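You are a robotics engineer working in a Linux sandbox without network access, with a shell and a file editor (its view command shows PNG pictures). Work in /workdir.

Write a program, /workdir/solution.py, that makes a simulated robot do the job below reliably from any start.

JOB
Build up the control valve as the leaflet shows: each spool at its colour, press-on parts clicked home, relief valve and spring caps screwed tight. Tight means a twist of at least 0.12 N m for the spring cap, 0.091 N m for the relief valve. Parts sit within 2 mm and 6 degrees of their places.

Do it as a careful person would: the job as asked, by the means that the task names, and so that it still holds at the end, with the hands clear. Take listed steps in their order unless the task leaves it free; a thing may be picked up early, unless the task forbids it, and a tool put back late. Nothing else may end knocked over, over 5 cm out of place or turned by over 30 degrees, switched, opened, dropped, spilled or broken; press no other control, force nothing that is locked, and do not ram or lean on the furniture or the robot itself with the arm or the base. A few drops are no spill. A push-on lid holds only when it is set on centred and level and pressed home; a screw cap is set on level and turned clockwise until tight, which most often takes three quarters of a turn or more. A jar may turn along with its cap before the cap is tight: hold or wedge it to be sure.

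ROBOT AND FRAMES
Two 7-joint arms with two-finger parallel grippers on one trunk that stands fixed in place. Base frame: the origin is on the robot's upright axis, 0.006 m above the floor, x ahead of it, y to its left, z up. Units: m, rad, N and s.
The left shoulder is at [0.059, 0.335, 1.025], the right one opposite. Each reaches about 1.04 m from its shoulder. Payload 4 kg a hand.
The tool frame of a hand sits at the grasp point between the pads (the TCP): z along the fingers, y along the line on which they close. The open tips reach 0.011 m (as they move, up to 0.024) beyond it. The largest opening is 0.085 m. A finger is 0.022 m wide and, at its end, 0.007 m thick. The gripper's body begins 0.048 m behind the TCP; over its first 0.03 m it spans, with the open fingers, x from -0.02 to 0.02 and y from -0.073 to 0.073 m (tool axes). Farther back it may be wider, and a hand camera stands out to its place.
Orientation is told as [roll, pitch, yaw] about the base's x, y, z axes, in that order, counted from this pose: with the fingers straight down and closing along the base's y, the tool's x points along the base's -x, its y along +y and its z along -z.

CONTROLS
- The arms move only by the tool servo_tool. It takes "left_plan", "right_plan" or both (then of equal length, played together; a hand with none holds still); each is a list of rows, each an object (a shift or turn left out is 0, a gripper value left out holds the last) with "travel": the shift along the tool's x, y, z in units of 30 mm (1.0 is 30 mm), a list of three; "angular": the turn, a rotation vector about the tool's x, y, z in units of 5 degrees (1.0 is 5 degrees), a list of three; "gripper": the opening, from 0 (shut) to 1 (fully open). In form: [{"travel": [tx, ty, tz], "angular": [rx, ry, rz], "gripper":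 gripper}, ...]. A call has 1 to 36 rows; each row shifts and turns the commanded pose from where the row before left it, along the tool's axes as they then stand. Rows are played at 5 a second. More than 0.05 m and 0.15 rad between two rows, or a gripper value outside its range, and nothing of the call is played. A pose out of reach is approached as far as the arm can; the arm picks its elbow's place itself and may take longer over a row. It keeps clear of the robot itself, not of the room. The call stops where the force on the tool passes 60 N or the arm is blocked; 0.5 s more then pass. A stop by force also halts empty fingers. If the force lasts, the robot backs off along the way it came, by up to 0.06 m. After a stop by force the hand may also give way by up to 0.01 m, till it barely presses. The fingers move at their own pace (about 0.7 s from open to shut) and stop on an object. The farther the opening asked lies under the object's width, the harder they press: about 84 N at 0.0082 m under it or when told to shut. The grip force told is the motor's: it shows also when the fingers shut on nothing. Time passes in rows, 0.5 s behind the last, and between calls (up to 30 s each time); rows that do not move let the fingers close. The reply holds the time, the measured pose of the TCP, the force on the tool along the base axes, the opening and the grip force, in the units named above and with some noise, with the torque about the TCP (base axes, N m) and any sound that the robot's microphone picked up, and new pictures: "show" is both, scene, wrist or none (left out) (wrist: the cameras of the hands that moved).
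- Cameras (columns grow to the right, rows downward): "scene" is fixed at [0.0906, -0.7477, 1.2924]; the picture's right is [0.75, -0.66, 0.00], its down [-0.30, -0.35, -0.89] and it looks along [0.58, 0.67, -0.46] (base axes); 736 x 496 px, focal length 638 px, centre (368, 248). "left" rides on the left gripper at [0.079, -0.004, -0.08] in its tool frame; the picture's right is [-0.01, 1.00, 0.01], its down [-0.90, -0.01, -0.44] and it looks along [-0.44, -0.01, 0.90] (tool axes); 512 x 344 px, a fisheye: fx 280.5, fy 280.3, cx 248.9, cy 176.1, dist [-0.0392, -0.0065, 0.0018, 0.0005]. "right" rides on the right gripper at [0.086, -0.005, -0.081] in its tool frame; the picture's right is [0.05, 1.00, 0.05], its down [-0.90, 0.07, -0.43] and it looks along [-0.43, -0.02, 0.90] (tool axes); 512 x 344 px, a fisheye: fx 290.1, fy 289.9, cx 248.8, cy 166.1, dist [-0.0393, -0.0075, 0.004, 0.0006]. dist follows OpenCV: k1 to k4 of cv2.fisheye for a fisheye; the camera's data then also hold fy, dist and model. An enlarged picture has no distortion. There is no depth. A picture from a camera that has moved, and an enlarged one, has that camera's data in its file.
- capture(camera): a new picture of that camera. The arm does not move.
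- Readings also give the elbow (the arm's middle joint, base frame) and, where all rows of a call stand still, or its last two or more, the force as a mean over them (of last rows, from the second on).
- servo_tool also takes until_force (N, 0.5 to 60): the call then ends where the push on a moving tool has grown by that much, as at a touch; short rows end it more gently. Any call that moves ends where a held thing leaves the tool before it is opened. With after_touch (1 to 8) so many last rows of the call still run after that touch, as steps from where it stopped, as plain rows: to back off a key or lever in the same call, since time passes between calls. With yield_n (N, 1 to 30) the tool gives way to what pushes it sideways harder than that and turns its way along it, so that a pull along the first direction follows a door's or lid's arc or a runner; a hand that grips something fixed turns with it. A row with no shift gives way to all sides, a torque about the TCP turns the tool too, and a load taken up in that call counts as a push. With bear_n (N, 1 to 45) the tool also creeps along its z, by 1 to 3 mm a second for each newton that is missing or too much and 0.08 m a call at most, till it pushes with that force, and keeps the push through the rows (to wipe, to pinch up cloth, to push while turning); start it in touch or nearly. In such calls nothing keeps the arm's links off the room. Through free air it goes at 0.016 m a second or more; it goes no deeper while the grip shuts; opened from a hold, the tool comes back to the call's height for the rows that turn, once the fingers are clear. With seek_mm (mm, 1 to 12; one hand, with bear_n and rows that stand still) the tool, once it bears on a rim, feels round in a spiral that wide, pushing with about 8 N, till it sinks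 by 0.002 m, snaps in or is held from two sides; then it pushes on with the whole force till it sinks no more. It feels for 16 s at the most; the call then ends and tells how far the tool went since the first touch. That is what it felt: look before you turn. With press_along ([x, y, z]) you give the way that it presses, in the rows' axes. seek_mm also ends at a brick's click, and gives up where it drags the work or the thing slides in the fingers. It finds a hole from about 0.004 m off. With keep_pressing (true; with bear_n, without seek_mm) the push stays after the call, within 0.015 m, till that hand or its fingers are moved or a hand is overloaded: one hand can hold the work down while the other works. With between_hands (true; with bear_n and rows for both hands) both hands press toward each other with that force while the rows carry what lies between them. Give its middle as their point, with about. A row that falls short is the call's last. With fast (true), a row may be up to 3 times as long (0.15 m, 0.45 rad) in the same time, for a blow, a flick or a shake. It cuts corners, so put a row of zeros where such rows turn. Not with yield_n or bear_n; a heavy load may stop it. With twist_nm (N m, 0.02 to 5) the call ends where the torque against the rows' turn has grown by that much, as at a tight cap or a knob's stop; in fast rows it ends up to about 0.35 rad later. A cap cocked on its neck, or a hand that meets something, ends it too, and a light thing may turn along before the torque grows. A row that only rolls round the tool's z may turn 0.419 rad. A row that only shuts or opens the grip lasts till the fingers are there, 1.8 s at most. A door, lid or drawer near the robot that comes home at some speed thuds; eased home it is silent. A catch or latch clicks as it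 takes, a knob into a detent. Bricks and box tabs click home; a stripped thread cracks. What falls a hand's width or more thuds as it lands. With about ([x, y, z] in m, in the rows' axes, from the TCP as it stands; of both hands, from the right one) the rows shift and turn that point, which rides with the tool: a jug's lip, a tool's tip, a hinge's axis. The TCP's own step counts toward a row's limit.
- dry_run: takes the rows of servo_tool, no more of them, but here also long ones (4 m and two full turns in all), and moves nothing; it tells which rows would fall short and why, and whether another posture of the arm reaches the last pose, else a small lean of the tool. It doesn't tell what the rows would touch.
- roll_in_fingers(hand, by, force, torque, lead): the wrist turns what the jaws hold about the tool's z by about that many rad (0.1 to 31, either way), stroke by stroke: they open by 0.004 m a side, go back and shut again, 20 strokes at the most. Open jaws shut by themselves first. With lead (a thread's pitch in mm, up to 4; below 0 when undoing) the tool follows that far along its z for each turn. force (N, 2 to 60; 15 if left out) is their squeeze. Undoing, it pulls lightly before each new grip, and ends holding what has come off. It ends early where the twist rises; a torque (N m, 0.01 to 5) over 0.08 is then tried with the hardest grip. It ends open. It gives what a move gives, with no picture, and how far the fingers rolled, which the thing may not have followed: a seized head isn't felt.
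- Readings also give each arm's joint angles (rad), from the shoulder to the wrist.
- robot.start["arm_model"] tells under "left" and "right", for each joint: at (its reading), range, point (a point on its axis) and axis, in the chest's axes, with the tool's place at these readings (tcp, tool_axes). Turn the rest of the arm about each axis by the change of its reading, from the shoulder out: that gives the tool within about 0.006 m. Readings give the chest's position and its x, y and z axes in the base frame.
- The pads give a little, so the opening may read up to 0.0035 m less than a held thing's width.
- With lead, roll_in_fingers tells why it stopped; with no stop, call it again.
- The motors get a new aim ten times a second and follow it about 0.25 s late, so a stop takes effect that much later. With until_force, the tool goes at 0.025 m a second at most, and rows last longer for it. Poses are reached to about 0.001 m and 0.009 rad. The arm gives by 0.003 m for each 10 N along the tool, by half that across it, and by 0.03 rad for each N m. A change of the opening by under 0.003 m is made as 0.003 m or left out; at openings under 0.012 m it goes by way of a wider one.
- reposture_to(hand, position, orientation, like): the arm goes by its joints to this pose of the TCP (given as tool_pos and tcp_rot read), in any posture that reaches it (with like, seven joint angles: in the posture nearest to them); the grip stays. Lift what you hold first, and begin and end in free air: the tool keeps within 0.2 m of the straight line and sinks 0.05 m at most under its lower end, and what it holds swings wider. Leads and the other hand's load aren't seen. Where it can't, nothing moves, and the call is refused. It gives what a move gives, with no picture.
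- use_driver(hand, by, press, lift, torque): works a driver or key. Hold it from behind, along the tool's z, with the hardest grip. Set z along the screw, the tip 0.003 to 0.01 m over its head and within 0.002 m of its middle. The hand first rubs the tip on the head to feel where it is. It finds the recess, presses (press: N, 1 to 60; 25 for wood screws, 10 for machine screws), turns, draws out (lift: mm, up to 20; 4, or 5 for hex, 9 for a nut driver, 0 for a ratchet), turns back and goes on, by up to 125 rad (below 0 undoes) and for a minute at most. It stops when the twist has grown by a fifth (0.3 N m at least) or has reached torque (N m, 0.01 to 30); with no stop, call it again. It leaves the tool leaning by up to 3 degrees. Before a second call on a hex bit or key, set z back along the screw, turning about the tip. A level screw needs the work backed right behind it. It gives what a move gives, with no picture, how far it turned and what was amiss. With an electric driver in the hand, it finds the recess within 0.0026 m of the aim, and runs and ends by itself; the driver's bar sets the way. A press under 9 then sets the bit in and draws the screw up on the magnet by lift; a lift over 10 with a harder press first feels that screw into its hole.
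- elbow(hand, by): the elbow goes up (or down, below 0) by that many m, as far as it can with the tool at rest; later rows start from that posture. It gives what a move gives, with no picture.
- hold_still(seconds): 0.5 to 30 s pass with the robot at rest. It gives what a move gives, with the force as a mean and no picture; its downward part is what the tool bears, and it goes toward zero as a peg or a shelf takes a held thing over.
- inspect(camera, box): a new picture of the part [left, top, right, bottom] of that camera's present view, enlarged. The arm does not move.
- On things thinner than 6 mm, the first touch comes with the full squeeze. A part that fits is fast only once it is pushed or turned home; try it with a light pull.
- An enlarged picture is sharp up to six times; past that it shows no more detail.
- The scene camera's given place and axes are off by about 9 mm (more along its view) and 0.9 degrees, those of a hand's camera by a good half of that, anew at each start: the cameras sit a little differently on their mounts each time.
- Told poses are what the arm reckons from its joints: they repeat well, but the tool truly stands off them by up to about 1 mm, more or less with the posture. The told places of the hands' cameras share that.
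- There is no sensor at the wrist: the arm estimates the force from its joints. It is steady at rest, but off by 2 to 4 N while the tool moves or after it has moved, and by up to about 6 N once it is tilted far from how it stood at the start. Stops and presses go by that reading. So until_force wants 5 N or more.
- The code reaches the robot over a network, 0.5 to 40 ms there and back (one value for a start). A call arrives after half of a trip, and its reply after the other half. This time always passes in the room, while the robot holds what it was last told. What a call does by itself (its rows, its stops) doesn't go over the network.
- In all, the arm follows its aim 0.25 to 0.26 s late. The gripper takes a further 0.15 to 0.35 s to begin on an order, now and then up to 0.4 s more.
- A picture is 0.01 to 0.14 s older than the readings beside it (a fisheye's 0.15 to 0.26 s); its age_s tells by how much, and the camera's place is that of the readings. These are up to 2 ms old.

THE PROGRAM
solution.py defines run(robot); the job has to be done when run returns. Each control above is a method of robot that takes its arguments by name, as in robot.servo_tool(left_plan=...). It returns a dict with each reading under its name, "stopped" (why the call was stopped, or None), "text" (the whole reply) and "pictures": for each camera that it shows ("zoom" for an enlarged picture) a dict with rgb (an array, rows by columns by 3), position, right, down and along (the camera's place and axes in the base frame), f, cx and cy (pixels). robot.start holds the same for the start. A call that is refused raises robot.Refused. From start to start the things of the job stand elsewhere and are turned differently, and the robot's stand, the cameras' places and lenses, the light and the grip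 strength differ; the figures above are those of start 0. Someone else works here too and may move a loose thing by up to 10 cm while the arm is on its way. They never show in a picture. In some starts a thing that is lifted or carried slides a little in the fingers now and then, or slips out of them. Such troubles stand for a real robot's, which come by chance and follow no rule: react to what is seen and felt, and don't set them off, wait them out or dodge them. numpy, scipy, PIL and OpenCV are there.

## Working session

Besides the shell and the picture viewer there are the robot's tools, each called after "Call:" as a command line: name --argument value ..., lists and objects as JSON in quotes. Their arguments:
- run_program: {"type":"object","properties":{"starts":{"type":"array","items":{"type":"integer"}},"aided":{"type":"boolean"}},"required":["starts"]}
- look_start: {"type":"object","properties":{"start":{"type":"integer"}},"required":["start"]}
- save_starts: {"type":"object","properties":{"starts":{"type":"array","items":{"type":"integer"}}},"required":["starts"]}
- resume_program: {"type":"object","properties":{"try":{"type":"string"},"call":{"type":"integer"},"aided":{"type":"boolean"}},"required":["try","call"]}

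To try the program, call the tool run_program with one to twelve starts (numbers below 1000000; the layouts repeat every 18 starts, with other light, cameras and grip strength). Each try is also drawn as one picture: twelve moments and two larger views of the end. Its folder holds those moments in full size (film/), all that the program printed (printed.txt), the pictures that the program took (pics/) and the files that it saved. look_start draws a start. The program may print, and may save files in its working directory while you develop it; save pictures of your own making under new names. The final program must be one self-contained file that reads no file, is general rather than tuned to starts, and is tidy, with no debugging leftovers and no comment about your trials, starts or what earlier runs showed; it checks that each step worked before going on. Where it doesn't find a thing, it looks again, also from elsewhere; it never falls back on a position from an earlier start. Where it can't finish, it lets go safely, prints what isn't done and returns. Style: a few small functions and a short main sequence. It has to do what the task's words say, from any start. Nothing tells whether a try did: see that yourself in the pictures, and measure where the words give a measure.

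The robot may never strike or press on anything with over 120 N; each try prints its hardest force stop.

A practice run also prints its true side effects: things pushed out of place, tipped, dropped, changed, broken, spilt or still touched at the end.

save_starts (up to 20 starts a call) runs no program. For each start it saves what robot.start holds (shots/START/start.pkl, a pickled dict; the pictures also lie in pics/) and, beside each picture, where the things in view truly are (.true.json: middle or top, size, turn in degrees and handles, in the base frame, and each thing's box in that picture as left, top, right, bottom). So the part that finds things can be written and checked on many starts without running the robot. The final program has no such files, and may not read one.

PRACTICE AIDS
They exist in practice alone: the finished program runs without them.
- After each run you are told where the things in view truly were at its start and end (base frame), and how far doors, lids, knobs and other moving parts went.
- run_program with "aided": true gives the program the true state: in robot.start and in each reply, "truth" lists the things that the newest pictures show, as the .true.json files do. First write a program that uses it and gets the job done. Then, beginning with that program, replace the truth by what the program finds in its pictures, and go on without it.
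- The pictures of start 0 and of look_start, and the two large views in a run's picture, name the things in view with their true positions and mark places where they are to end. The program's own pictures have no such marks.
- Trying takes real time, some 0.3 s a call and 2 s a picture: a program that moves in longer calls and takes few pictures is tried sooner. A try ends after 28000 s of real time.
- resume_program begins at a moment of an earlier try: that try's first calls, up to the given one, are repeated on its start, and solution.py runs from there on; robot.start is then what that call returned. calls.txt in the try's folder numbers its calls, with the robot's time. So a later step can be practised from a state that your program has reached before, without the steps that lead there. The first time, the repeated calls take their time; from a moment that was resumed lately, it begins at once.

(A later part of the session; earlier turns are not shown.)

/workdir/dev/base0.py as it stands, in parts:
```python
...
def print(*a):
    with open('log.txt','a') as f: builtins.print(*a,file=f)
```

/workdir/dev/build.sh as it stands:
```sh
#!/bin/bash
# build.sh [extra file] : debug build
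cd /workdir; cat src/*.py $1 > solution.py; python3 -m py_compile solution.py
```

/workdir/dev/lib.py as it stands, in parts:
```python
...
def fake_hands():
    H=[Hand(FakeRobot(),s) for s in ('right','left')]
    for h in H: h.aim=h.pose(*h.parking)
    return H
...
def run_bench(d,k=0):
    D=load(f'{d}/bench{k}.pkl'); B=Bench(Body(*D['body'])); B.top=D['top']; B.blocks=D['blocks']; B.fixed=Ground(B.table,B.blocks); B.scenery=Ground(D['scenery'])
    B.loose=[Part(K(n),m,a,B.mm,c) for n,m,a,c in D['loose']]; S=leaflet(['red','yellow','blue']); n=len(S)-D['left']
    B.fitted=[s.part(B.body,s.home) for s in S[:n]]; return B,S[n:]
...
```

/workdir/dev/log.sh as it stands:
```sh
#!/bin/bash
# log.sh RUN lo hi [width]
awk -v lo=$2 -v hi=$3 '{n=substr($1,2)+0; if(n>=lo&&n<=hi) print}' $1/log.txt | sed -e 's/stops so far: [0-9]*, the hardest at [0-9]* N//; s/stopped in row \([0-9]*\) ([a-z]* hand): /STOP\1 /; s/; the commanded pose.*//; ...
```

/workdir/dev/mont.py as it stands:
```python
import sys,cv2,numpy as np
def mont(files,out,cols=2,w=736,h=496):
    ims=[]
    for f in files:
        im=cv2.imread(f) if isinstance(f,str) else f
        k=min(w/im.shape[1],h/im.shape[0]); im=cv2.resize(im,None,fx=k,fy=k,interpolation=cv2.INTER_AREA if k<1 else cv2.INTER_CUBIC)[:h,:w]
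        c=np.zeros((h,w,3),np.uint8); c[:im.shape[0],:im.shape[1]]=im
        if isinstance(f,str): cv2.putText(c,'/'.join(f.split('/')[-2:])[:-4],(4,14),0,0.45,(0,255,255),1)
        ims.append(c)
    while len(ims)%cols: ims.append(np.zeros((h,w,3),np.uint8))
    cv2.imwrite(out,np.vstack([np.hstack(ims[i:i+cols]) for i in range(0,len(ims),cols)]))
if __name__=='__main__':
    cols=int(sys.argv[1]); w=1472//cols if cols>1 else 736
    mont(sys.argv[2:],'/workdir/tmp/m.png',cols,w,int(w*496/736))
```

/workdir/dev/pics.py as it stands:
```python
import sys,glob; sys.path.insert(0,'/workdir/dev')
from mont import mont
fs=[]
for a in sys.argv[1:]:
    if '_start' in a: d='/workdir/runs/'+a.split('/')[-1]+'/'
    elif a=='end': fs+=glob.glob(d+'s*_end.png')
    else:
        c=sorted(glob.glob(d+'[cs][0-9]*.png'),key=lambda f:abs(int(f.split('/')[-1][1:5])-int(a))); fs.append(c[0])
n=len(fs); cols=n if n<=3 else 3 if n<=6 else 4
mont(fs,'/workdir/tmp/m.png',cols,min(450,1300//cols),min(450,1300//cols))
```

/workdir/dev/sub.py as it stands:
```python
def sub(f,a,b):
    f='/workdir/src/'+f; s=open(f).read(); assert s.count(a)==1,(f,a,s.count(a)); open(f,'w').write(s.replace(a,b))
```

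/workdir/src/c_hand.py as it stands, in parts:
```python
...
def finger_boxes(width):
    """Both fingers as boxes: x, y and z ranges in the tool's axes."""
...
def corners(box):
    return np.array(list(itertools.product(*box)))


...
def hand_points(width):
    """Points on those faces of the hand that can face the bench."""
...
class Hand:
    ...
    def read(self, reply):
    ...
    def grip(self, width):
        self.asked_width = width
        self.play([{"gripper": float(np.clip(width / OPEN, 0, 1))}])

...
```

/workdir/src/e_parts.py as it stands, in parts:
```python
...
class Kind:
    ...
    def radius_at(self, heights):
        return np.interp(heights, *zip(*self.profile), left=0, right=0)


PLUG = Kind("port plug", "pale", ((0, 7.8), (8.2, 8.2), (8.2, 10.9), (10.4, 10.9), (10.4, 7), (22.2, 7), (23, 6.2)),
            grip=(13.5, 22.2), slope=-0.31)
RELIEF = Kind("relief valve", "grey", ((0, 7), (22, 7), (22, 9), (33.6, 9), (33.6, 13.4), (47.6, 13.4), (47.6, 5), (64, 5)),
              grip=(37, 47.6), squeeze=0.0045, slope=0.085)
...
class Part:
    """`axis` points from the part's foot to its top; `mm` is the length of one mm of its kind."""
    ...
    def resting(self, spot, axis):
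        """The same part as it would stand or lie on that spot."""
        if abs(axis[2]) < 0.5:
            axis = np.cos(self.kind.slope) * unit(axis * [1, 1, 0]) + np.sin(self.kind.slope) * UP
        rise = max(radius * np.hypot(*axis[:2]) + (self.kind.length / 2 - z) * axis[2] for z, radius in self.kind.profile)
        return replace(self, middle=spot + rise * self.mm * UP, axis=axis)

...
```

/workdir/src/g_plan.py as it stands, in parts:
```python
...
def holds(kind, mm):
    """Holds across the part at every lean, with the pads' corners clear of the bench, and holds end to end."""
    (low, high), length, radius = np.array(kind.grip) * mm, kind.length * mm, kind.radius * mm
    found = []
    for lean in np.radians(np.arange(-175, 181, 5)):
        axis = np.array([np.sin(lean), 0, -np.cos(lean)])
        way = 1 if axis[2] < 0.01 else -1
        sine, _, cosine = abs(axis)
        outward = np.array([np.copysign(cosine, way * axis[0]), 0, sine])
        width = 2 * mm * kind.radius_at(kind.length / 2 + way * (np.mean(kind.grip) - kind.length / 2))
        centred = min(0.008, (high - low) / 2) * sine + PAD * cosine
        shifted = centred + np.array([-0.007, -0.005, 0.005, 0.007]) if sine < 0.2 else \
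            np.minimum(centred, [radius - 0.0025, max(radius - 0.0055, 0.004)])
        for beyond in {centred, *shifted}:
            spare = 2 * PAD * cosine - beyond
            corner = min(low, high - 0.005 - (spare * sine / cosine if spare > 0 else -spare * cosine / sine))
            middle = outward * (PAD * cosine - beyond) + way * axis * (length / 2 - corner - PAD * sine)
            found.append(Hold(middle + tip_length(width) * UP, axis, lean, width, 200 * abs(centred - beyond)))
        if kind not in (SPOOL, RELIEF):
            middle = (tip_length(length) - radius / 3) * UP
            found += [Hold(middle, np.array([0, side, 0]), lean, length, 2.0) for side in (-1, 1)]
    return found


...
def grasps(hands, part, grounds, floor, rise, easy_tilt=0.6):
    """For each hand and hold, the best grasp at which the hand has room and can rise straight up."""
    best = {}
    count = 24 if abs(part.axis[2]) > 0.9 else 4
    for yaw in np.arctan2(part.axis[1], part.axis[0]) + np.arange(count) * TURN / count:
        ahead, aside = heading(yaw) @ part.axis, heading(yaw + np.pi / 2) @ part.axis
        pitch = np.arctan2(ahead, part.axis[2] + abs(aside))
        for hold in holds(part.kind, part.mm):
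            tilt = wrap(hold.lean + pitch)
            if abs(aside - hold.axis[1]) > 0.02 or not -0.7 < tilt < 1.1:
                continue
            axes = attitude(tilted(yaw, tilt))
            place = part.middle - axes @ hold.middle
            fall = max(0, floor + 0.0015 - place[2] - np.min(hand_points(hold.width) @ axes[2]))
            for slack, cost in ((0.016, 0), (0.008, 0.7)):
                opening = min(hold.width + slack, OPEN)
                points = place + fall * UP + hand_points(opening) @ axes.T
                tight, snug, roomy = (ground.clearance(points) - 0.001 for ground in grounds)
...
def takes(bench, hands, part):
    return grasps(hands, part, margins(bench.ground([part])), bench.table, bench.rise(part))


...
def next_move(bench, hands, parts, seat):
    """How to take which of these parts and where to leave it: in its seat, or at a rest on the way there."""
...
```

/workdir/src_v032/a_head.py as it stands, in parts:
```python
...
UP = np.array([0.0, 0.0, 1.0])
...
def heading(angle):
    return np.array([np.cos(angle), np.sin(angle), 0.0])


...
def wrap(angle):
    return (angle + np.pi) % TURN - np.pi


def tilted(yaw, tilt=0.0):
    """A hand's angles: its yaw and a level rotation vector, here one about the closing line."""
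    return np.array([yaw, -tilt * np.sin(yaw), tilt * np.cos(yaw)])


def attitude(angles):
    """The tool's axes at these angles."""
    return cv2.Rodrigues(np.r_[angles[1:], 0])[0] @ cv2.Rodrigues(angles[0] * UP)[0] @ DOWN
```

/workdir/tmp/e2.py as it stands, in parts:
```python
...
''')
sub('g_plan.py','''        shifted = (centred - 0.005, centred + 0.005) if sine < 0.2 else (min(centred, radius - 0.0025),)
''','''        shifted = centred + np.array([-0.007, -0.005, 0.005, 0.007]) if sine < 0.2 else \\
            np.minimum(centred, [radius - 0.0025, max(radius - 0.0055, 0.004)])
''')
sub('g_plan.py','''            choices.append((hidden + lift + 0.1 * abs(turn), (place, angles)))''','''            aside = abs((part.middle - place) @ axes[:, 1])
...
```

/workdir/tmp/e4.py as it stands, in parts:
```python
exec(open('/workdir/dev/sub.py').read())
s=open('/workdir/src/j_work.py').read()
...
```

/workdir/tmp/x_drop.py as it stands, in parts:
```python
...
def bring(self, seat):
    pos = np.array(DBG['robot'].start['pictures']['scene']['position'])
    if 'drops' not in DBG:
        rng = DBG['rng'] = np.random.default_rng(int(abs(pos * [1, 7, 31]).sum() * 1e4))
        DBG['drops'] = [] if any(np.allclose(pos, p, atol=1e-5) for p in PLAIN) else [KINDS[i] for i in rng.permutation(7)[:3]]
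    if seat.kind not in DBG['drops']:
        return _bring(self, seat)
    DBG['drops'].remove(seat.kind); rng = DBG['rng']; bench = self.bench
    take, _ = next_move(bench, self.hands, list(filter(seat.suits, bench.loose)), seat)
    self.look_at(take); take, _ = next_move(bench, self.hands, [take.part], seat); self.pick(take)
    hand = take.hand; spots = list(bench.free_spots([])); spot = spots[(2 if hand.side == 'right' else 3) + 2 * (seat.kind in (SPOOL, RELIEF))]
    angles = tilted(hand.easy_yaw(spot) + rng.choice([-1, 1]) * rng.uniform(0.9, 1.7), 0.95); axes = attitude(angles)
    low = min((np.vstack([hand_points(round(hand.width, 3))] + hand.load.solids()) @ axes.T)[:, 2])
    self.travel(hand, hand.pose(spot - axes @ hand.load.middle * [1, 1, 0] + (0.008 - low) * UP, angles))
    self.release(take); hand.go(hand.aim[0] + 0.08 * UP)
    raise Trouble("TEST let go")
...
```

```bash
cd /workdir && python3 dev/sum2.py runs/033_* | cut -c1-200 | grep -v 'does not show\|no hand can'; for f in runs/02[4-9]*/log.txt runs/03*/log.txt; do grep -H -B4 'SLIP' $f | grep 'SLIP\|\[gripped' | sed 's/  */ /g; s/stops so far[^N]*N//' | cut -c6-230; done; grep -h ' elbow ' runs/033*/log.txt | awk '{printf "%.2f\n", ($4<0?-$4:$4)}' | sort | uniq -c | tr '\n' ';'; grep RAISED runs/033*/log.txt | cut -c1-250 | head
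```

```text
## 033_start59 
  !!#69 port plug TEST let go: T19.1(0.39/1) seal#212:d-3.7 
  !!#275 red spool TEST let go: spoo#336:d3.4 
  !!#349 spring TEST let go: T18.7(0.61/3) T18.9(0.64/3) cap#619:d3.3 T18.8(0.63/3) V16  END 1470s
## 033_start62 
  !!#68 port plug TEST let go: 
  !!#142 relief valve TEST let go: T17.6(0.57/3) 
  !!#230 tamper cap TEST let go: seal#325:d-3.6 spoo#367:d3.1 T17.8(0.47/2) T17.7(0.55/2) T17.7(0.41/3) V16  END 1459s
## 033_start71 T21.5(0.45/2) seal#191:d-4.2 
  !!#207 seal it slipped out of the fingers: seal#260:d-4.0 T21.5(1.07/2) cap#473:f-0.8c T21.8(0.53/3) T21.5(0.63/2) V16  END 1414s
## 033_start72 
  !!#67 port plug TEST let go: 
  !!#158 port plug the fingers did not close on it: 
  !!#209 port plug the fingers did not close on it: 
## 033_start81 T17.0(0.74/3) HEARD#157: thud, HEARD#158: thud  
  !!#158 tamper cap it slipped out of the fingers: cap#185:f-3.7c <#185 stock: seated False> 
## 033_start88 
  !!#69 port plug TEST let go: 
  !!#166 port plug something is in the way on the bench: plug#171:d-7.4N 
  !!#222 port plug the fingers did not close on it: 
024_start4/log.txt:#206 425s [SLIP] l p=[0.5534 0.3457 0.832 ] a=[ 2.094 -0.002 -0.004] F=[1.4 1.8 0. ] Tz=-0.06 w=0.0216 gf=0.1 stopped in row 5 (left hand): the held thing left the tool; the commanded pose is now the measur
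024_start4/log.txt-#298 623s [gripped 0.0127 off [-1.2338 -0. -0.5005]] l p=[0.6691 0.2272 0.8742] a=[ 2.354 -0.061 -0.061] F=[-0.8 2.5 0.5] Tz=-0.1 w=0.0128 gf=28.6
024_start4/log.txt:#300 624s [SLIP] l p=[0.6692 0.2274 0.9663] a=[ 2.356 -0.059 -0.062] F=[-0.1 0.3 -0.2] Tz=-0.03 w=0.0044 gf=0.1 stopped in row 5 (left hand): the held thing left the tool; the commanded pose is now the meas
024_start4/log.txt-#440 921s [gripped 0.0396 off [ 0.3544 -0. -0.0745]] r p=[ 0.6349 -0.4116 0.7593] a=[ 4.63 1.047 -0.088] F=[ 0.2 -1.6 -1.1] Tz=0.12 w=0.0399 gf=36.1
024_start4/log.txt:#442 923s [SLIP] r p=[ 0.6346 -0.4117 0.8591] a=[ 4.631 1.043 -0.088] F=[ 0.7 -1.4 -1.2] Tz=0.04 w=0.0292 gf=0.1 stopped in row 5 (right hand): the held thing left the tool; the commanded pose is now the me
025_start0/log.txt-#270 575s [gripped 0.0109 off [ 0.0693 0. -0.7607]] l p=[0.7048 0.295 0.859 ] a=[ 2.353 -0.062 -0.059] F=[-0.7 3.4 1.9] Tz=0.09 w=0.0107 gf=67.0
025_start0/log.txt:#272 576s [SLIP] l p=[0.7047 0.2947 0.9374] a=[ 2.353 -0.063 -0.066] F=[-0.1 1. 1.7] Tz=0.02 w=0.002 gf=0.1 stopped in row 4 (left hand): the held thing left the tool; the commanded pose is now the measured
026_start13/log.txt-#204 412s [gripped 0.0244 off [0.8887 0. 0.2883]] l p=[0.7095 0.3584 0.7689] a=[ 2.094 0.002 -0.003] F=[-0.4 1.7 1.3] Tz=0.09 w=0.0215 gf=3.1
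026_start13/log.txt:#206 416s [SLIP] l p=[0.6355 0.1546 0.9281] a=[ 2.094 0.004 -0.003] F=[-0.1 0.1 -0.9] Tz=0.12 w=0.0203 gf=0.1 heard: thud stopped in row 14 (left hand): the held thing left the tool; the commanded pose is 
026_start13/log.txt-#421 848s [gripped 0.0380 off [ 0.2375 -0. -0.3222]] r p=[0.4189 0.078 0.7937] a=[ 2.883 -0.003 0.001] F=[ 1.2 -2.2 -2. ] Tz=-0.02 w=0.0374 gf=50.4
026_start13/log.txt:#423 850s [SLIP] r p=[0.4187 0.0778 0.8927] a=[ 2.883 0. -0.002] F=[-0.8 0.1 -0.9] Tz=-0.08 w=0.0269 gf=0.0 stopped in row 5 (right hand): the held thing left the tool; the commanded pose is now the measur
026_start15/log.txt:#289 522s [SLIP] r p=[ 0.748 -0.26 0.7643] a=[ 3.4 0.044 -0.173] F=[-0.1 -1.1 0. ] Tz=-0.15 w=0.0216 gf=1.9 stopped in row 1 (right hand): the held thing left the tool; the commanded pose is now the measur
026_start9/log.txt-#94 191s [gripped 0.0257 off [-0.3022 0. -0.1844]] l p=[0.7094 0.1089 0.8498] a=[ 1.829 -0.087 -0.026] F=[ 0.2 -0.2 -0.5] Tz=0.3 w=0.0273 gf=39.7
026_start9/log.txt:#96 192s [SLIP] l p=[0.7094 0.1093 0.925 ] a=[ 1.828 -0.087 -0.026] F=[ 0.1 -0.7 0.6] Tz=0.2 w=0.0203 gf=0.1 stopped in row 4 (left hand): the held thing left the tool; the commanded pose is now the measure
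028_start55/log.txt-#428 933s [gripped 0.0361 off [-0.4402 0. -0.1395]] r p=[ 0.7223 -0.2076 0.7711] a=[1.787 0.68 0.145] F=[ 1.4 -1.9 3.6] Tz=0.28 w=0.0364 gf=25.4
028_start55/log.txt:#430 934s [SLIP] r p=[ 0.7216 -0.207 0.8546] a=[1.784 0.682 0.148] F=[ 1.8 -2.6 2.2] Tz=0.04 w=0.0276 gf=0.1 stopped in row 4 (right hand): the held thing left the tool; the commanded pose is now the measu
028_start64/log.txt-#331 690s [gripped 0.0192 off [-0.455 -0. -0.2232]] r p=[0.4096 0.0669 0.7726] a=[ 4.189 0.002 -0.001] F=[-0.1 -2.8 0.1] Tz=-0.11 w=0.0192 gf=16.7
028_start64/log.txt:#333 692s [SLIP] r p=[0.4094 0.0666 0.8881] a=[ 4.187 0.002 -0.003] F=[-0.3 -2.6 -0.6] Tz=-0.25 w=0.016 gf=0.1 stopped in row 6 (right hand): the held thing left the tool; the commanded pose is now the mea
028_start65/log.txt-#498 1103s [gripped 0.0391 off [0.6365 0. 0.2789]] l p=[ 0.4796 -0.217 0.7679] a=[-0.033 -0.005 -0.086] F=[2. 0.2 2.5] Tz=-0.13 w=0.0392 gf=67.3
028_start65/log.txt:#500 1105s [SLIP] l p=[ 0.4793 -0.1962 0.8368] a=[ 0.101 -0.001 -0.08 ] F=[-0.7 -0.3 1.8] Tz=-0.19 w=0.0308 gf=0.1 stopped in row 6 (left hand): the held thing left the tool; the commanded pose is now the 
032_start62/log.txt-#99 196s [gripped 0.0281 off [ 0.2676 -0. -1.4276]] l p=[0.6095 0.1662 0.8397] a=[ 1.834 -0.001 0.003] F=[-1.1 -0.6 1.6] Tz=0.18 w=0.0297 gf=18.8
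032_start62/log.txt:#101 200s [SLIP] l p=[0.6276 0.0617 0.9202] a=[ 2.756 0.002 -0.001] F=[-1.2 0.3 2.4] Tz=0.15 w=0.0228 gf=0.1 heard: thud stopped in row 13 (left hand): the held thing left the tool; the commanded pose is n
032_start72/log.txt:#258 661s [SLIP] r p=[0.4998 0.0445 0.76 ] a=[4.992 1.011 0.292] F=[ 2.1 -1.7 -1. ] Tz=0.29 w=0.0076 gf=0.0 the right tool went since the first touch: [0.0027, -0.0067, -0.0105] stopped in row 8 (right han
032_start86/log.txt-#129 265s [gripped 0.0256 off [0.2404 0. 0.001 ]] l p=[0.6517 0.0565 0.8337] a=[ 1.833 -0.086 -0.021] F=[-0.1 0.6 1.2] Tz=0.08 w=0.0248 gf=23.2
032_start86/log.txt:#131 267s [SLIP] l p=[0.6516 0.0563 0.917 ] a=[ 1.834 -0.083 -0.022] F=[ 0.5 1. -0.7] Tz=0.03 w=0.0216 gf=0.1 stopped in row 4 (left hand): the held thing left the tool; the commanded pose is now the measu
032_start86/log.txt-#334 718s [gripped 0.0113 off [ 0.3736 0. -0.01 ]] r p=[ 0.5503 -0.4585 0.7572] a=[ 4.71 1.051 -0.002] F=[ 0.7 0.9 -1.3] Tz=0.15 w=0.0112 gf=61.5
032_start86/log.txt:#336 720s [SLIP] r p=[ 0.5505 -0.4582 0.9544] a=[ 4.71 1.044 -0.002] F=[ 1. 2.8 -2.7] Tz=0.09 w=0.0025 gf=0.0 heard: thud stopped in row 9 (right hand): the held thing left the tool; the commanded pose is 
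032_start87/log.txt-#222 491s [gripped 0.0240 off [ 0.7229 0. -0.3747]] r p=[ 0.5013 -0.4905 0.7637] a=[3.66 0.003 0.001] F=[ 0.7 -1.6 0.9] Tz=0.02 w=0.0221 gf=0.8
032_start87/log.txt:#224 495s [SLIP] r p=[ 0.4884 -0.2186 0.7936] a=[ 4.703 0.946 -0.011] F=[-0.8 0.1 1.7] Tz=-0.03 w=0.0207 gf=0.0
033_start71/log.txt-#204 441s [gripped 0.0249 off [ 0.2726 -0. -0.0313]] l p=[ 0.4219 -0.0504 0.7654] a=[0.787 0.001 0.004] F=[ 0. -0.9 1.8] Tz=-0.02 w=0.0221 gf=2.8 stopped in row 1 (left hand): the held thing left the tool;
033_start71/log.txt:#206 444s [SLIP] l p=[ 0.5541 -0.0559 0.9143] a=[ 1.313 -0.001 0.002] F=[-0.4 1.3 1. ] Tz=-0.02 w=0.0195 gf=0.1
033_start81/log.txt-#155 326s [gripped 0.0171 off [ 0.178 -0. -0.014]] l p=[0.4754 0.0124 0.7801] a=[ 3.927 0.059 -0.062] F=[-0.6 -0.6 -1. ] Tz=0.09 w=0.0172 gf=41.9
033_start81/log.txt:#157 329s [SLIP] l p=[0.5991 0.0665 0.94 ] a=[ 3.7 0.047 -0.072] F=[-0.1 -0.5 -1.1] Tz=0.15 w=0.0133 gf=0.4 heard: thud, thud, thud, thud stopped in row 12 (left hand): the held thing left the tool; the co
      3 -0.00;     24 0.00;     66 0.01;     36 0.02;     27 0.03;     29 0.04;     17 0.05;     20 0.06;     13 0.07;      7 0.08;     11 0.09;      4 0.10;      2 0.11;      6 0.12;      4 0.13;      3 0.14;      3 0.15;      1 0.16;      3 0.17;      3 0.18;      1 0.19;      2 0.20;      2 0.21;      2 0.27;runs/033_start59/log.txt:#66 156s [RAISED -0.020 [-0.108  -0.446   0.0251] [0.599, 0.887, 0.124, 1.808, 1.189, 0.951, -2.58]] r p=[ 0.5813 -0.3224  0.8281] a=[ 2.062 -0.837 -0.452] F=[ 1.4  0.6 -2.5] Tz=-0.15 w=0.014 gf=18.6 right hand out of reach, 
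runs/033_start59/log.txt:#177 401s [RAISED 0.015 [ 0.4144 -0.6002  0.48  ] [0.304, 0.742, 0.152, 1.154, -0.106, 1.253, -2.093]] l p=[0.6278 0.1962 0.9267] a=[ 5.075  0.001 -0.002] F=[ 0.8 -1.7 -1.2] Tz=-0.05 w=0.0 gf=38.6 left hand out of reach, appr
runs/033_start59/log.txt:#272 574s [RAISED -0.045 [-0.1403  0.0446 -0.2613] [-0.696, 0.874, -0.255, 1.192, -0.611, 1.614, 2.19]] l p=[0.5601 0.4006 0.9752] a=[ 1.573 -0.95   0.005] F=[ 1.4 -1.7  0.6] Tz=-0.17 w=0.012 gf=33.9 left hand out of reach, a
runs/033_start59/log.txt:#346 744s [RAISED 0.063 [ 0.0358  0.1916 -0.3814] [0.843, 0.953, 0.318, 1.751, 0.698, 1.044, -2.52]] l p=[0.4908 0.2909 0.814 ] a=[ 4.525  0.937 -0.176] F=[-1.9  0.3  0.5] Tz=-0.09 w=0.0185 gf=17.2 left hand out of reach, app
runs/033_start59/log.txt:#535 1166s [RAISED 0.060 [ 0.1716 -0.0447  0.3416] [1.08, 0.614, 0.457, 1.445, 0.063, 0.949, -1.065]] l p=[ 0.5193 -0.0107  0.9466] a=[ 3.453  0.113 -0.342] F=[-0.5 -1.8  1.9] Tz=0.07 w=0.0528 gf=0.1 left hand out of reach, a
runs/033_start59/log.txt:#539 1178s [RAISED 0.030 [ 0.0421 -0.0746  0.2816] [1.197, 0.918, 0.166, 1.766, 1.314, 0.848, -2.541]] l p=[ 0.519  -0.011   0.8216] a=[ 3.463  0.303 -0.909] F=[-1.4 -1.2  2.2] Tz=-0.01 w=0.0528 gf=0.0 left hand out of reach,
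runs/033_start59/log.txt:#610 1358s [RAISED 0.047 [ 0.1869 -0.5799  0.5702] [1.328, 1.18, 0.297, 1.152, 1.122, 0.794, -2.084]] l p=[ 0.5557 -0.2458  0.8208] a=[ 3.143 -0.003 -1.044] F=[-0.2 -1.5  1.5] Tz=0.2 w=0.0528 gf=0.1 left hand out of reach, ap
runs/033_start62/log.txt:#65 135s [RAISED 0.051 [-0.4941 -0.5419 -0.0015] [-0.686, 0.922, -0.195, 1.943, -1.134, 0.887, 2.745]] r p=[ 0.5169 -0.3176  0.8028] a=[ 4.318  0.874 -0.369] F=[ 1.  -1.6  1.4] Tz=0.16 w=0.0145 gf=17.9 right hand out of reach
runs/033_start62/log.txt:#216 456s [RAISED 0.049 [ 0.018  -0.26    0.1461] [0.974, 0.84, 0.386, 1.096, -0.023, 1.227, -1.508]] l p=[ 0.5385 -0.0468  0.9066] a=[ 3.946  0.188 -0.185] F=[-0.8 -0.7  1.5] Tz=-0.04 w=0.0347 gf=0.1 left hand out of reach, 
runs/033_start62/log.txt:#227 485s [RAISED 0.040 [-1.0716 -0.0079  0.1261] [-0.604, 0.794, -0.187, 1.639, -0.773, 1.264, 2.403]] r p=[ 0.5234 -0.3138  0.9066] a=[ 4.645  0.948 -0.069] F=[ 0.6 -1.2  0.9] Tz=-0.09 w=0.0189 gf=17.7 right hand out of rea
```

```bash
cd /workdir && bash dev/log.sh runs/033_start72 150 158 250 | grep -v 'identify\|slot'; bash dev/log.sh runs/033_start88 153 172 250 | grep -v 'identify\|slot'; bash dev/log.sh runs/033_start88 215 222 250 | grep -v 'identify\|slot'; python3 dev/pics.py 033_start72 155 033_start88 161 164
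```

```text
#151 323s rack [0.5915 1.7104 0.708 0.272 ]
#151 323s BENCH [1, 1, 1, 3, 3, 3, 3, 3] [('port plug', array([0.8, 0.5, -0.3])), ('spring cap', array([-0.7, 0.7, 0. ])), ('spring cap', array([0.8, -0.7, 0. ])), ('spring cap', array([-0.3, -1. , 0. ]))]
#151 323s NOTE move aside port plug True
#152 338s elbow 0.009 right [0.096, 0.796, -0.023, 1.354, 0.037, 1.035, 0.4]
#154 339s seen [-0.75 0.5 0. ] [0.8252 0.4754 -0.3051] ('port plug', [0.616, -0.268, 0.744], [0.728, 0.759], 108, -13.0)
#156 343s [lower 0.7684] r p=[0.606 -0.2739 0.768 ] a=[3.674 -0.02 0.043] F=[1. -0.7 2. ] Tz=0.16 w=0.0313 gf=0.0
#157 344s [gripped 0.0149 off [0.0673 -0. -0.3892]] r p=[0.6059 -0.2738 0.768 ] a=[3.674 -0.02 0.043] F=[0.9 -0.6 2. ] Tz=0.16 w=0.02 gf=32.9
#158 346s TROUBLE port plug the fingers did not close on it
#154 324s rack [0.4974 1.5708 0.682 0.18 ]
#154 324s BENCH [1, 1, 1, 3, 3, 3, 3, 3] [('port plug', array([0.4, -0.9, -0.3])), ('spring cap', array([-0.8, -0.6, 0. ])), ('spring cap', array([0.9, -0.5, 0. ])), ('spring cap', array([0.8, -0.6, 0. ]))]
#154 324s NOTE move aside port plug True
#155 338s elbow 0.053 right [0.173, 0.632, -0.291, 1.709, 0.283, 0.841, 1.37]
#157 340s seen [-0.5 -0.375 0. ] [0.3976 -0.8653 -0.3051] ('port plug', [0.508, -0.186, 0.752], [0.736, 0.767], 108, 157.0)
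#159 343s [lower 0.7759] r p=[0.5023 -0.1734 0.7758] a=[5.114 -0.037 -0.013] F=[1.3 0. 0.9] Tz=0.02 w=0.032 gf=0.0
#160 345s [gripped 0.0154 off [0.4068 0. -0.1271]] r p=[0.5022 -0.1735 0.7758] a=[5.114 -0.037 -0.013] F=[0.8 0. 0.5] Tz=0.0 w=0.0156 gf=23.8
#161 345s gripped in hand [-2.5118 -0.7963 0.0996] 0.16 w 0.0156 ('port plug', [0.508, -0.19, 0.759], [0.744, 0.775], 94, -165.0) [0.5074 -0.1859 0.7517]
#162 348s elbow 0.032 right [0.764, 0.967, -0.178, 1.045, 0.187, 1.173, 0.628]
#164 350s carried in hand [-3.4942 -0.7668 0.1223] 0.15 w 0.0156 ('port plug', [0.478, 0.109, 0.774], [0.759, 0.79], 94, 172.0) [0.4781 0.1139 0.7665]
#165 351s foot off [-0.1135 0.1172 -15.0892]
#166 352s [lower 0.7668] r p=[0.4778 0.1269 0.7687] a=[4.716 -0.037 -0. ] F=[-0.1 -1.1 4.4] Tz=0.01 w=0.0156 gf=23.5
#166 352s set down -7.1 False
#166 352s TROUBLE port plug something is in the way on the bench
#167 356s elbow 0.056 right [0.169, 0.661, -0.298, 1.731, 0.312, 0.792, 1.347]
#169 357s carried in hand [-3.1008 -1.3261 0.1303] 0.16 w 0.0156 ('port plug', [0.509, -0.19, 0.775], [0.76, 0.791], 93, -164.0) [0.5076 -0.1861 0.7673]
#170 358s foot off [-0.4481 0.1152 -15.7094]
#171 360s [lower 0.7668] r p=[0.5024 -0.174 0.7684] a=[5.116 -0.04 -0.018] F=[1. -1.2 5.4] Tz=-0.03 w=0.0156 gf=23.5
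#171 360s set down -7.4 False
#215 447s rack [0.4825 1.5708 0.68 0.182 ]
#215 447s BENCH [1, 1, 1, 3, 3, 3, 3, 3] [('port plug', array([0.3, -0.9, -0.3])), ('spring cap', array([0.9, -0.5, 0. ])), ('spring cap', array([-0.8, -0.6, 0. ])), ('spring cap', array([0.8, -0.6, 0. ]))]
#215 447s NOTE move aside port plug True
#216 463s elbow 0.016 right [0.307, 0.607, -0.061, 1.721, 0.099, 0.819, 1.517]
#218 464s seen [0.25 0. 0. ] [0.348 -0.8865 -0.3051] ('port plug', [0.509, -0.195, 0.752], [0.734, 0.769], 108, 174.0)
#220 468s [lower 0.7759] r p=[0.5031 -0.1821 0.7758] a=[5.084 -0.036 -0.011] F=[-0.4 -0.8 0.4] Tz=-0.01 w=0.0312 gf=0.1
#221 470s [gripped 0.0154 off [0.7786 0. -0.1566]] r p=[0.5034 -0.1818 0.7758] a=[5.084 -0.036 -0.011] F=[-0.3 -0.9 0.3] Tz=0.05 w=0.0192 gf=47.8
#222 471s TROUBLE port plug the fingers did not close on it
```

View /workdir/tmp/m.png

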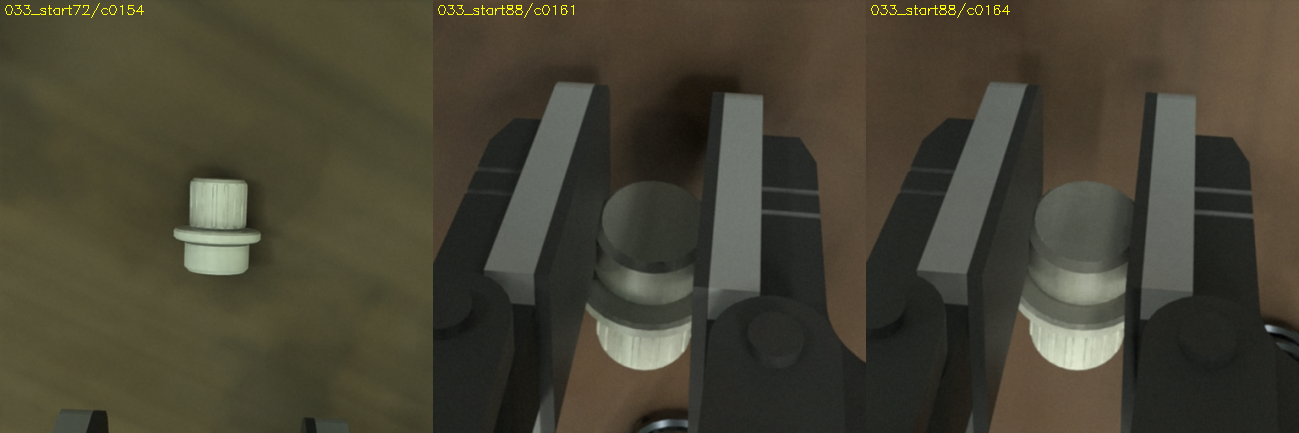

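```bash
cd /workdir && python3 - <<'E'
exec(open('/workdir/dev/sub.py').read())
sub('g_plan.py','''        width = 2 * mm * kind.radius_at(kind.length / 2 + way * (np.mean(kind.grip) - kind.length / 2))
''','''        radii = kind.radius_at(kind.length / 2 + way * (np.arange(*kind.grip) - kind.length / 2))
        width = 2 * mm * np.median(radii)
''')
sub('g_plan.py','width, 200 * abs(centred - beyond)))','width, 200 * abs(centred - beyond) + np.ptp(radii)))')
sub('g_plan.py','-0.7 < tilt < 1.1','-0.9 < tilt < 1.15')
E
cat > tmp/t34.py <<'E'
exec(open('/workdir/dev/lib.py').read())
H=fake_hands()
for d in ('033_start72','033_start88'):
    B,S=run_bench('/workdir/runs/'+d,2); P=[p for p in B.loose if p.kind is PLUG]
    T=takes(B,H,P[0]); print(sorted({(round(np.degrees(g.hold.lean)),round(np.degrees(g.tilt)),round(g.hold.cost,1)) for g in T.values() if not g.fall and g.hold.cost<2}))
    try: next_move(B,H,P,S[0])
    except Trouble as e: print(e)
E
python3 tmp/t34.py | sed 's/np.float64//g'; cat tmp/t21.py
```

```text
[]
MOVE port plug right cost 20.7 lean 105 hc 3.0 | [ 0.617 -0.268  0.744] ax [ 0.8  0.5 -0.3] yaw 3.69 tilt -3 c 3.1 fall 0 open 16 | [ 0.592 -0.284  0.744] ax [-0.  -1.  -0.3] yaw 1.57 tilt -3 c 17.5 fall 0 open 16
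[]
MOVE port plug right cost 21.0 lean -110 hc 3.0 | [ 0.507 -0.186  0.752] ax [ 0.4 -0.9 -0.3] yaw 5.12 tilt -2 c 3.8 fall 0 open 16 | [ 0.662 -0.49   0.752] ax [-0.7 -0.7 -0.3] yaw 3.93 tilt -2 c 17.3 fall 0 open 16
# planner robustness: parts moved to random places incl. right against body / rack
exec(open('/workdir/dev/lib.py').read())
log=lambda *a:None
rng=np.random.default_rng(int(sys.argv[1])); H=fake_hands(); runs=sorted(glob.glob('/workdir/runs/02[68]_*')); fails=0; n=0; t0=time.time()
while time.time()-t0<float(sys.argv[2]):
    d=runs[rng.integers(len(runs))]; B,S=run_bench(d); k=rng.integers(len(S)); seat=S[k]
    B.fitted=[s.part(B.body,s.home) for s in S[:k]]; B.loose=list(filter(None,matches(S[k:],B.loose)))
    if seat.kind in (SPOOL,RELIEF): continue
    p=[p for p in B.loose if seat.suits(p)][0]; g=B.ground([p]); 
    for _ in range(300):
        q=p.resting(np.r_[p.middle[:2]+rng.uniform(-.1,.1,2),B.table],UP if p.axis[2]>0.5 else heading(rng.uniform(0,7)))
        P=np.vstack(q.solids())
        if np.linalg.norm(q.middle-p.middle)<0.1 and g.under(P).max()<B.table+0.002 and g.under(q.middle+CIRCLE*(0.03+p.kind.radius*p.mm)).max()>B.table+0.002: break
    else: continue
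    p.middle,p.axis=q.middle,q.axis; n+=1
    try: next_move(B,H,[p],seat)
    except Trouble:
        fails+=1; print(d[-7:],seat,k,(Rotation.from_euler('z',-B.body.yaw).apply(p.middle-B.body.origin)/B.mm).round()[:2],p.middle[:2].round(2),len(takes(B,H,p)),'near h',round((g.under(q.middle+CIRCLE*(0.03+p.kind.radius*p.mm)).max()-B.table)/B.mm))
print(fails,n)
```

```bash
cd /workdir && grep -n 'np.ptp\|-0.9 < tilt\|shifted' src/g_plan.py && cat > tmp/t35.py <<'E'
exec(open('/workdir/dev/lib.py').read())
for kind in (PLUG,RELIEF):
    p=Part(kind,np.zeros(3),UP,0.001).resting(np.zeros(3),heading(0)); out=[]
    for yaw in (0,np.pi):
        pitch=np.arctan2(heading(yaw)@p.axis,p.axis[2])
        for h in holds(kind,0.001):
            t=wrap(h.lean+pitch)
            if h.axis[1] or not -0.9<t<1.15 or round(np.degrees(h.lean))%15: continue
            A=attitude(tilted(yaw,t)); pl=p.middle-A@h.middle
            fb=finger_boxes(h.width)[0]
            out.append(f"lean {np.degrees(h.lean):.0f} tilt {np.degrees(t):.0f} c {h.cost:.1f} low {1000*(pl[2]+np.min(hand_points(h.width)@A[2])):.1f} tip {1000*(pl[2]+np.min(corners(fb)@A[2])):.1f}")
    print(kind.name,*out,sep=' | ')
E
python3 tmp/t35.py
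```

```text
46:        shifted = centred + np.array([-0.007, -0.005, 0.005, 0.007]) if sine < 0.2 else \
48:        for beyond in {centred, *shifted}:
52:            found.append(Hold(middle + tip_length(width) * UP, axis, lean, width, 200 * abs(centred - beyond) + np.ptp(radii)))
77:            if abs(aside - hold.axis[1]) > 0.02 or not -0.9 < tilt < 1.15:
port plug | lean -150 tilt -42 c 3.0 low 2.7 tip 2.7 | lean -150 tilt -42 c 3.7 low 5.3 tip 5.3 | lean -150 tilt -42 c 4.3 low 7.6 tip 7.6 | lean -135 tilt -27 c 3.0 low 4.8 tip 4.8 | lean -135 tilt -27 c 3.5 low 6.3 tip 6.3 | lean -135 tilt -27 c 4.1 low 8.3 tip 8.3 | lean -120 tilt -12 c 3.8 low 9.5 tip 9.5 | lean -120 tilt -12 c 3.0 low 7.6 tip 7.6 | lean -120 tilt -12 c 3.2 low 8.2 tip 8.2 | lean -105 tilt 3 c 3.0 low 9.4 tip 9.4 | lean -105 tilt 3 c 3.4 low 10.9 tip 10.9 | lean -90 tilt 18 c 0.0 low -1.4 tip -1.4 | lean -75 tilt 33 c 0.0 low -3.8 tip -3.8 | lean -75 tilt 33 c 0.3 low -2.2 tip -2.2 | lean -60 tilt 48 c 0.8 low 0.3 tip 0.3 | lean -60 tilt 48 c 0.0 low -5.2 tip -5.2 | lean -60 tilt 48 c 0.2 low -4.1 tip -4.1 | lean -45 tilt 63 c 1.1 low 1.5 tip 1.5 | lean -45 tilt 63 c 0.0 low -5.3 tip -5.3 | lean -45 tilt 63 c 0.5 low -2.3 tip -2.3 | lean 60 tilt -48 c 0.8 low -8.7 tip 0.3 | lean 60 tilt -48 c 0.0 low -14.2 tip -5.2 | lean 60 tilt -48 c 0.2 low -13.1 tip -4.1 | lean 75 tilt -33 c 0.0 low -3.8 tip -3.8 | lean 75 tilt -33 c 0.3 low -2.2 tip -2.2 | lean 90 tilt -18 c 0.0 low -1.4 tip -1.4 | lean 105 tilt -3 c 3.0 low 9.4 tip 9.4 | lean 105 tilt -3 c 3.4 low 10.9 tip 10.9 | lean 120 tilt 12 c 3.8 low 9.5 tip 9.5 | lean 120 tilt 12 c 3.0 low 7.6 tip 7.6 | lean 120 tilt 12 c 3.2 low 8.2 tip 8.2 | lean 135 tilt 27 c 3.0 low 4.8 tip 4.8 | lean 135 tilt 27 c 3.5 low 6.3 tip 6.3 | lean 135 tilt 27 c 4.1 low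 8.3 tip 8.3 | lean 150 tilt 42 c 3.0 low 2.7 tip 2.7 | lean 150 tilt 42 c 3.7 low 5.3 tip 5.3 | lean 150 tilt 42 c 4.3 low 7.6 tip 7.6 | lean 165 tilt 57 c 3.0 low 1.2 tip 1.2 | lean 165 tilt 57 c 3.7 low 4.4 tip 4.4 | lean 165 tilt 57 c 4.3 low 7.1 tip 7.1
relief valve | lean -135 tilt -50 c 2.0 low -13.9 tip -0.0 | lean -135 tilt -50 c 2.7 low -10.1 tip 3.8 | lean -135 tilt -50 c 2.1 low -13.3 tip 0.6 | lean -120 tilt -35 c 2.4 low 3.3 tip 3.3 | lean -120 tilt -35 c 2.0 low 1.1 tip 1.1 | lean -105 tilt -20 c 2.0 low 3.1 tip 3.1 | lean -105 tilt -20 c 2.0 low 3.0 tip 3.0 | lean -90 tilt -5 c 0.0 low 8.4 tip 8.4 | lean -75 tilt 10 c 0.0 low 7.5 tip 7.5 | lean -75 tilt 10 c 0.0 low 7.6 tip 7.6 | lean -60 tilt 25 c 0.0 low 5.2 tip 5.2 | lean -60 tilt 25 c 0.4 low 7.4 tip 7.4 | lean -45 tilt 40 c 0.1 low 4.1 tip 4.1 | lean -45 tilt 40 c 0.0 low 3.5 tip 3.5 | lean -45 tilt 40 c 0.7 low 6.9 tip 6.9 | lean -30 tilt 55 c 0.3 low 3.7 tip 3.7 | lean -30 tilt 55 c 0.0 low 2.4 tip 2.4 | lean -30 tilt 55 c 0.9 low 6.6 tip 6.6 | lean 45 tilt -40 c 0.1 low 4.1 tip 4.1 | lean 45 tilt -40 c 0.0 low 3.5 tip 3.5 | lean 45 tilt -40 c 0.7 low 6.9 tip 6.9 | lean 60 tilt -25 c 0.0 low 5.2 tip 5.2 | lean 60 tilt -25 c 0.4 low 7.4 tip 7.4 | lean 75 tilt -10 c 0.0 low 7.5 tip 7.5 | lean 75 tilt -10 c 0.0 low 7.6 tip 7.6 | lean 90 tilt 5 c 0.0 low 8.4 tip 8.4 | lean 105 tilt 20 c 2.0 low 3.1 tip 3.1 | lean 105 tilt 20 c 2.0 low 3.0 tip 3.0 | lean 120 tilt 35 c 2.4 low 3.3 tip 3.3 | lean 120 tilt 35 c 2.0 low 1.1 tip 1.1 | lean 135 tilt 50 c 2.0 low -0.0 tip -0.0 | lean 135 tilt 50 c 2.7 low 3.8 tip 3.8 | lean 135 tilt 50 c 2.1 low 0.6 tip 0.6 | lean 150 tilt 65 c 2.3 low 1.0 tip 1.0 | lean 150 tilt 65 c 2.0 low -0.3 tip -0.3 | lean 150 tilt 65 c 2.9 low 4.1 tip 4.1
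```

```bash
cd /workdir && python3 - <<'E'
exec(open('/workdir/dev/sub.py').read())
sub('g_plan.py','''        shifted = centred + np.array([-0.007, -0.005, 0.005, 0.007]) if sine < 0.2 else \\
            np.minimum(centred, [radius - 0.0025, max(radius - 0.0055, 0.004)])
''','''        if sine < 0.2:
            shifted = centred + np.array([-0.007, -0.005, 0.005, 0.007])
        else:
            shifted = np.clip([radius - 0.0025, radius - 0.0055, width / 2 - 0.0055], [0, 0.004, 0.0028], centred)
''')
sub('g_plan.py','for beyond in {centred, *shifted}:','for beyond in np.unique(np.round([centred, *shifted], 5)):')
E
python3 tmp/t34.py | sed 's/np.float64//g'; sed -i 's/rng.permutation(7)\[:3\]/[0, *rng.permutation(6)[:1] + 1]/' tmp/x_drop.py; sed -i 's/^PLAIN = .*/PLAIN = []/' tmp/x_drop.py; bash dev/build.sh tmp/x_drop.py; grep -h -A3 'press 5\]' runs/033_start71/log.txt | grep 'press 5\|miss' | sed 's/  */ /g' | cut -c1-150 | head -12
```

```text
[]
MOVE port plug right cost 20.5 lean 105 hc 3.0 | [ 0.617 -0.268  0.744] ax [ 0.8  0.5 -0.3] yaw 3.69 tilt -3 c 3.1 fall 0 open 16 | [0.492 0.068 0.744] ax [ 0.7  0.7 -0.3] yaw 3.93 tilt -3 c 17.3 fall 0 open 16
[]
MOVE port plug left cost 21.0 lean 125 hc 3.0 | [ 0.507 -0.186  0.752] ax [ 0.4 -0.9 -0.3] yaw 1.98 tilt 17 c 3.4 fall 0 open 16 | [0.574 0.232 0.752] ax [-0.  -1.  -0.3] yaw 1.57 tilt 17 c 17.6 fall 0 open 16
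#75 156s [press 5] r p=[ 0.5217 -0.0899 0.8883] a=[ 3.406 0.006 -0.003] F=[ 0.2 -1.2 5.7] Tz=-0.13 w=0.0 gf=47.0
#176 382s [press 5] l p=[0.5427 0.0652 0.9083] a=[ 1.569 -0.002 -0.004] F=[-0.3 -0.7 6. ] Tz=-0.17 w=0.0 gf=46.9
#372 787s [press 5] r p=[ 0.5598 -0.1178 0.9299] a=[ 4.709 -0. -0.007] F=[-2. -0.7 6. ] Tz=0.1 w=0.0 gf=46.2
#393 825s [press 5] r p=[ 0.5546 -0.0564 0.9296] a=[ 3.93 -0.001 -0.004] F=[-1. -1.1 5.3] Tz=-0.02 w=0.0 gf=46.7
#414 862s [press 5] r p=[0.5493 0.0049 0.9296] a=[ 3.661 0.002 -0.004] F=[-1.9 -2.5 5.1] Tz=-0.03 w=0.0 gf=47.1
```

```bash
cd /workdir && python3 - <<'E'
exec(open('/workdir/dev/sub.py').read())
sub('g_plan.py','''    (low, high), length, radius = np.array(kind.grip) * mm, kind.length * mm, kind.radius * mm
''','''    heights, high, length, radius = np.arange(*kind.grip), kind.grip[1] * mm, kind.length * mm, kind.radius * mm
''')
sub('g_plan.py','''        radii = kind.radius_at(kind.length / 2 + way * (np.arange(*kind.grip) - kind.length / 2))
        width = 2 * mm * np.median(radii)
''','''        radii = kind.radius_at(heights if way > 0 else kind.length - heights)
        width = 2 * mm * np.median(radii)
        low = mm * max(heights[radii > np.median(radii) + 1] + 3, default=heights[0])
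''')
sub('g_plan.py',' + np.ptp(radii)))','))')
E
python3 tmp/t34.py | sed 's/np.float64//g'; bash dev/build.sh tmp/x_drop.py
```

```text
[(-135, -27, (0.0)), (-135, -27, (0.3)), (-135, -27, (0.9)), (-135, -27, (1.3)), (-130, -22, (0.0)), (-130, -22, (0.2)), (-130, -22, (0.8)), (-130, -22, (1.2)), (-125, -17, (0.0)), (-125, -17, (0.1)), (-125, -17, (0.7)), (-125, -17, (1.1)), (-120, -12, (0.0)), (-120, -12, (0.6)), (-120, -12, (0.9)), (-115, -7, (0.0)), (-115, -7, (0.4)), (-115, -7, (0.8)), (-110, -2, (0.0)), (-110, -2, (0.2)), (-110, -2, (0.6)), (95, -13, (0.0)), (95, -13, (0.1)), (100, -8, (0.0)), (100, -8, (0.3)), (105, -3, (0.0)), (105, -3, (0.1)), (105, -3, (0.4)), (110, 2, (0.0)), (110, 2, (0.2)), (110, 2, (0.6)), (115, 7, (0.0)), (115, 7, (0.4)), (115, 7, (0.8)), (120, 12, (0.0)), (120, 12, (0.6)), (120, 12, (0.9)), (125, 17, (0.0)), (125, 17, (0.1)), (125, 17, (0.7)), (125, 17, (1.1)), (130, 22, (0.0)), (130, 22, (0.2)), (130, 22, (0.8)), (130, 22, (1.2)), (135, 27, (0.0)), (135, 27, (0.3)), (135, 27, (0.9)), (135, 27, (1.3))]
MOVE port plug right cost 14.4 lean 105 hc 0.0 | [ 0.617 -0.268  0.744] ax [ 0.8  0.5 -0.3] yaw 3.69 tilt -3 c 0.1 fall 0 open 16 | [0.492 0.068 0.744] ax [ 0.7  0.7 -0.3] yaw 3.93 tilt -3 c 14.3 fall 0 open 16
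[(-150, -42, (0.0)), (-150, -42, (0.5)), (-150, -42, (1.1)), (-150, -42, (1.6)), (-145, -37, (0.0)), (-145, -37, (0.5)), (-145, -37, (1.1)), (-145, -37, (1.5)), (-140, -32, (0.0)), (-140, -32, (0.4)), (-140, -32, (1.0)), (-140, -32, (1.4)), (-135, -27, (0.0)), (-135, -27, (0.3)), (-135, -27, (0.9)), (-135, -27, (1.3)), (-130, -22, (0.0)), (-130, -22, (0.2)), (-130, -22, (0.8)), (-130, -22, (1.2)), (-125, -17, (0.0)), (-125, -17, (0.6)), (-125, -17, (1.1)), (-120, -12, (0.0)), (-120, -12, (0.5)), (-120, -12, (0.9)), (-115, -7, (0.0)), (-115, -7, (0.3)), (-115, -7, (0.8)), (-110, -2, (0.0)), (-110, -2, (0.2)), (-110, -2, (0.6)), (-105, 3, (0.0)), (-105, 3, (0.4)), (-100, 8, (0.0)), (100, -8, (0.0)), (105, -3, (0.0)), (105, -3, (0.4)), (110, 2, (0.0)), (110, 2, (0.2)), (110, 2, (0.6)), (115, 7, (0.0)), (115, 7, (0.3)), (115, 7, (0.8)), (120, 12, (0.0)), (120, 12, (0.5)), (120, 12, (0.9)), (125, 17, (0.0)), (125, 17, (0.6)), (125, 17, (1.1)), (130, 22, (0.0)), (130, 22, (0.2)), (130, 22, (0.8)), (130, 22, (1.2)), (135, 27, (0.0)), (135, 27, (0.3)), (135, 27, (0.9)), (135, 27, (1.3)), (140, 32, (0.0)), (140, 32, (0.4)), (140, 32, (1.0)), (140, 32, (1.4)), (145, 37, (0.0)), (145, 37, (0.5)), (145, 37, (1.1)), (145, 37, (1.5)), (150, 42, (0.0)), (150, 42, (0.5)), (150, 42, (1.1)), (150, 42, (1.6)), (155, 47, (0.0)), (155, 47, (0.6)), (155, 47, (1.2)), (155, 47, (1.6)), (160, 52, (0.0)), (160, 52, (0.6)), (160, 52, (1.2)), (160, 52, (1.7)), (165, 57, (0.7)), (165, 57, (1.3)), (165, 57, (1.7))]
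MOVE port plug right cost 15.0 lean -110 hc 0.0 | [ 0.507 -0.186  0.752] ax [ 0.4 -0.9 -0.3] yaw 5.12 tilt -2 c 0.7 fall 0 open 16 | [0.48  0.114 0.752] ax [-0.  -1.  -0.3] yaw 4.71 tilt -2 c 14.3 fall 0 open 16
```

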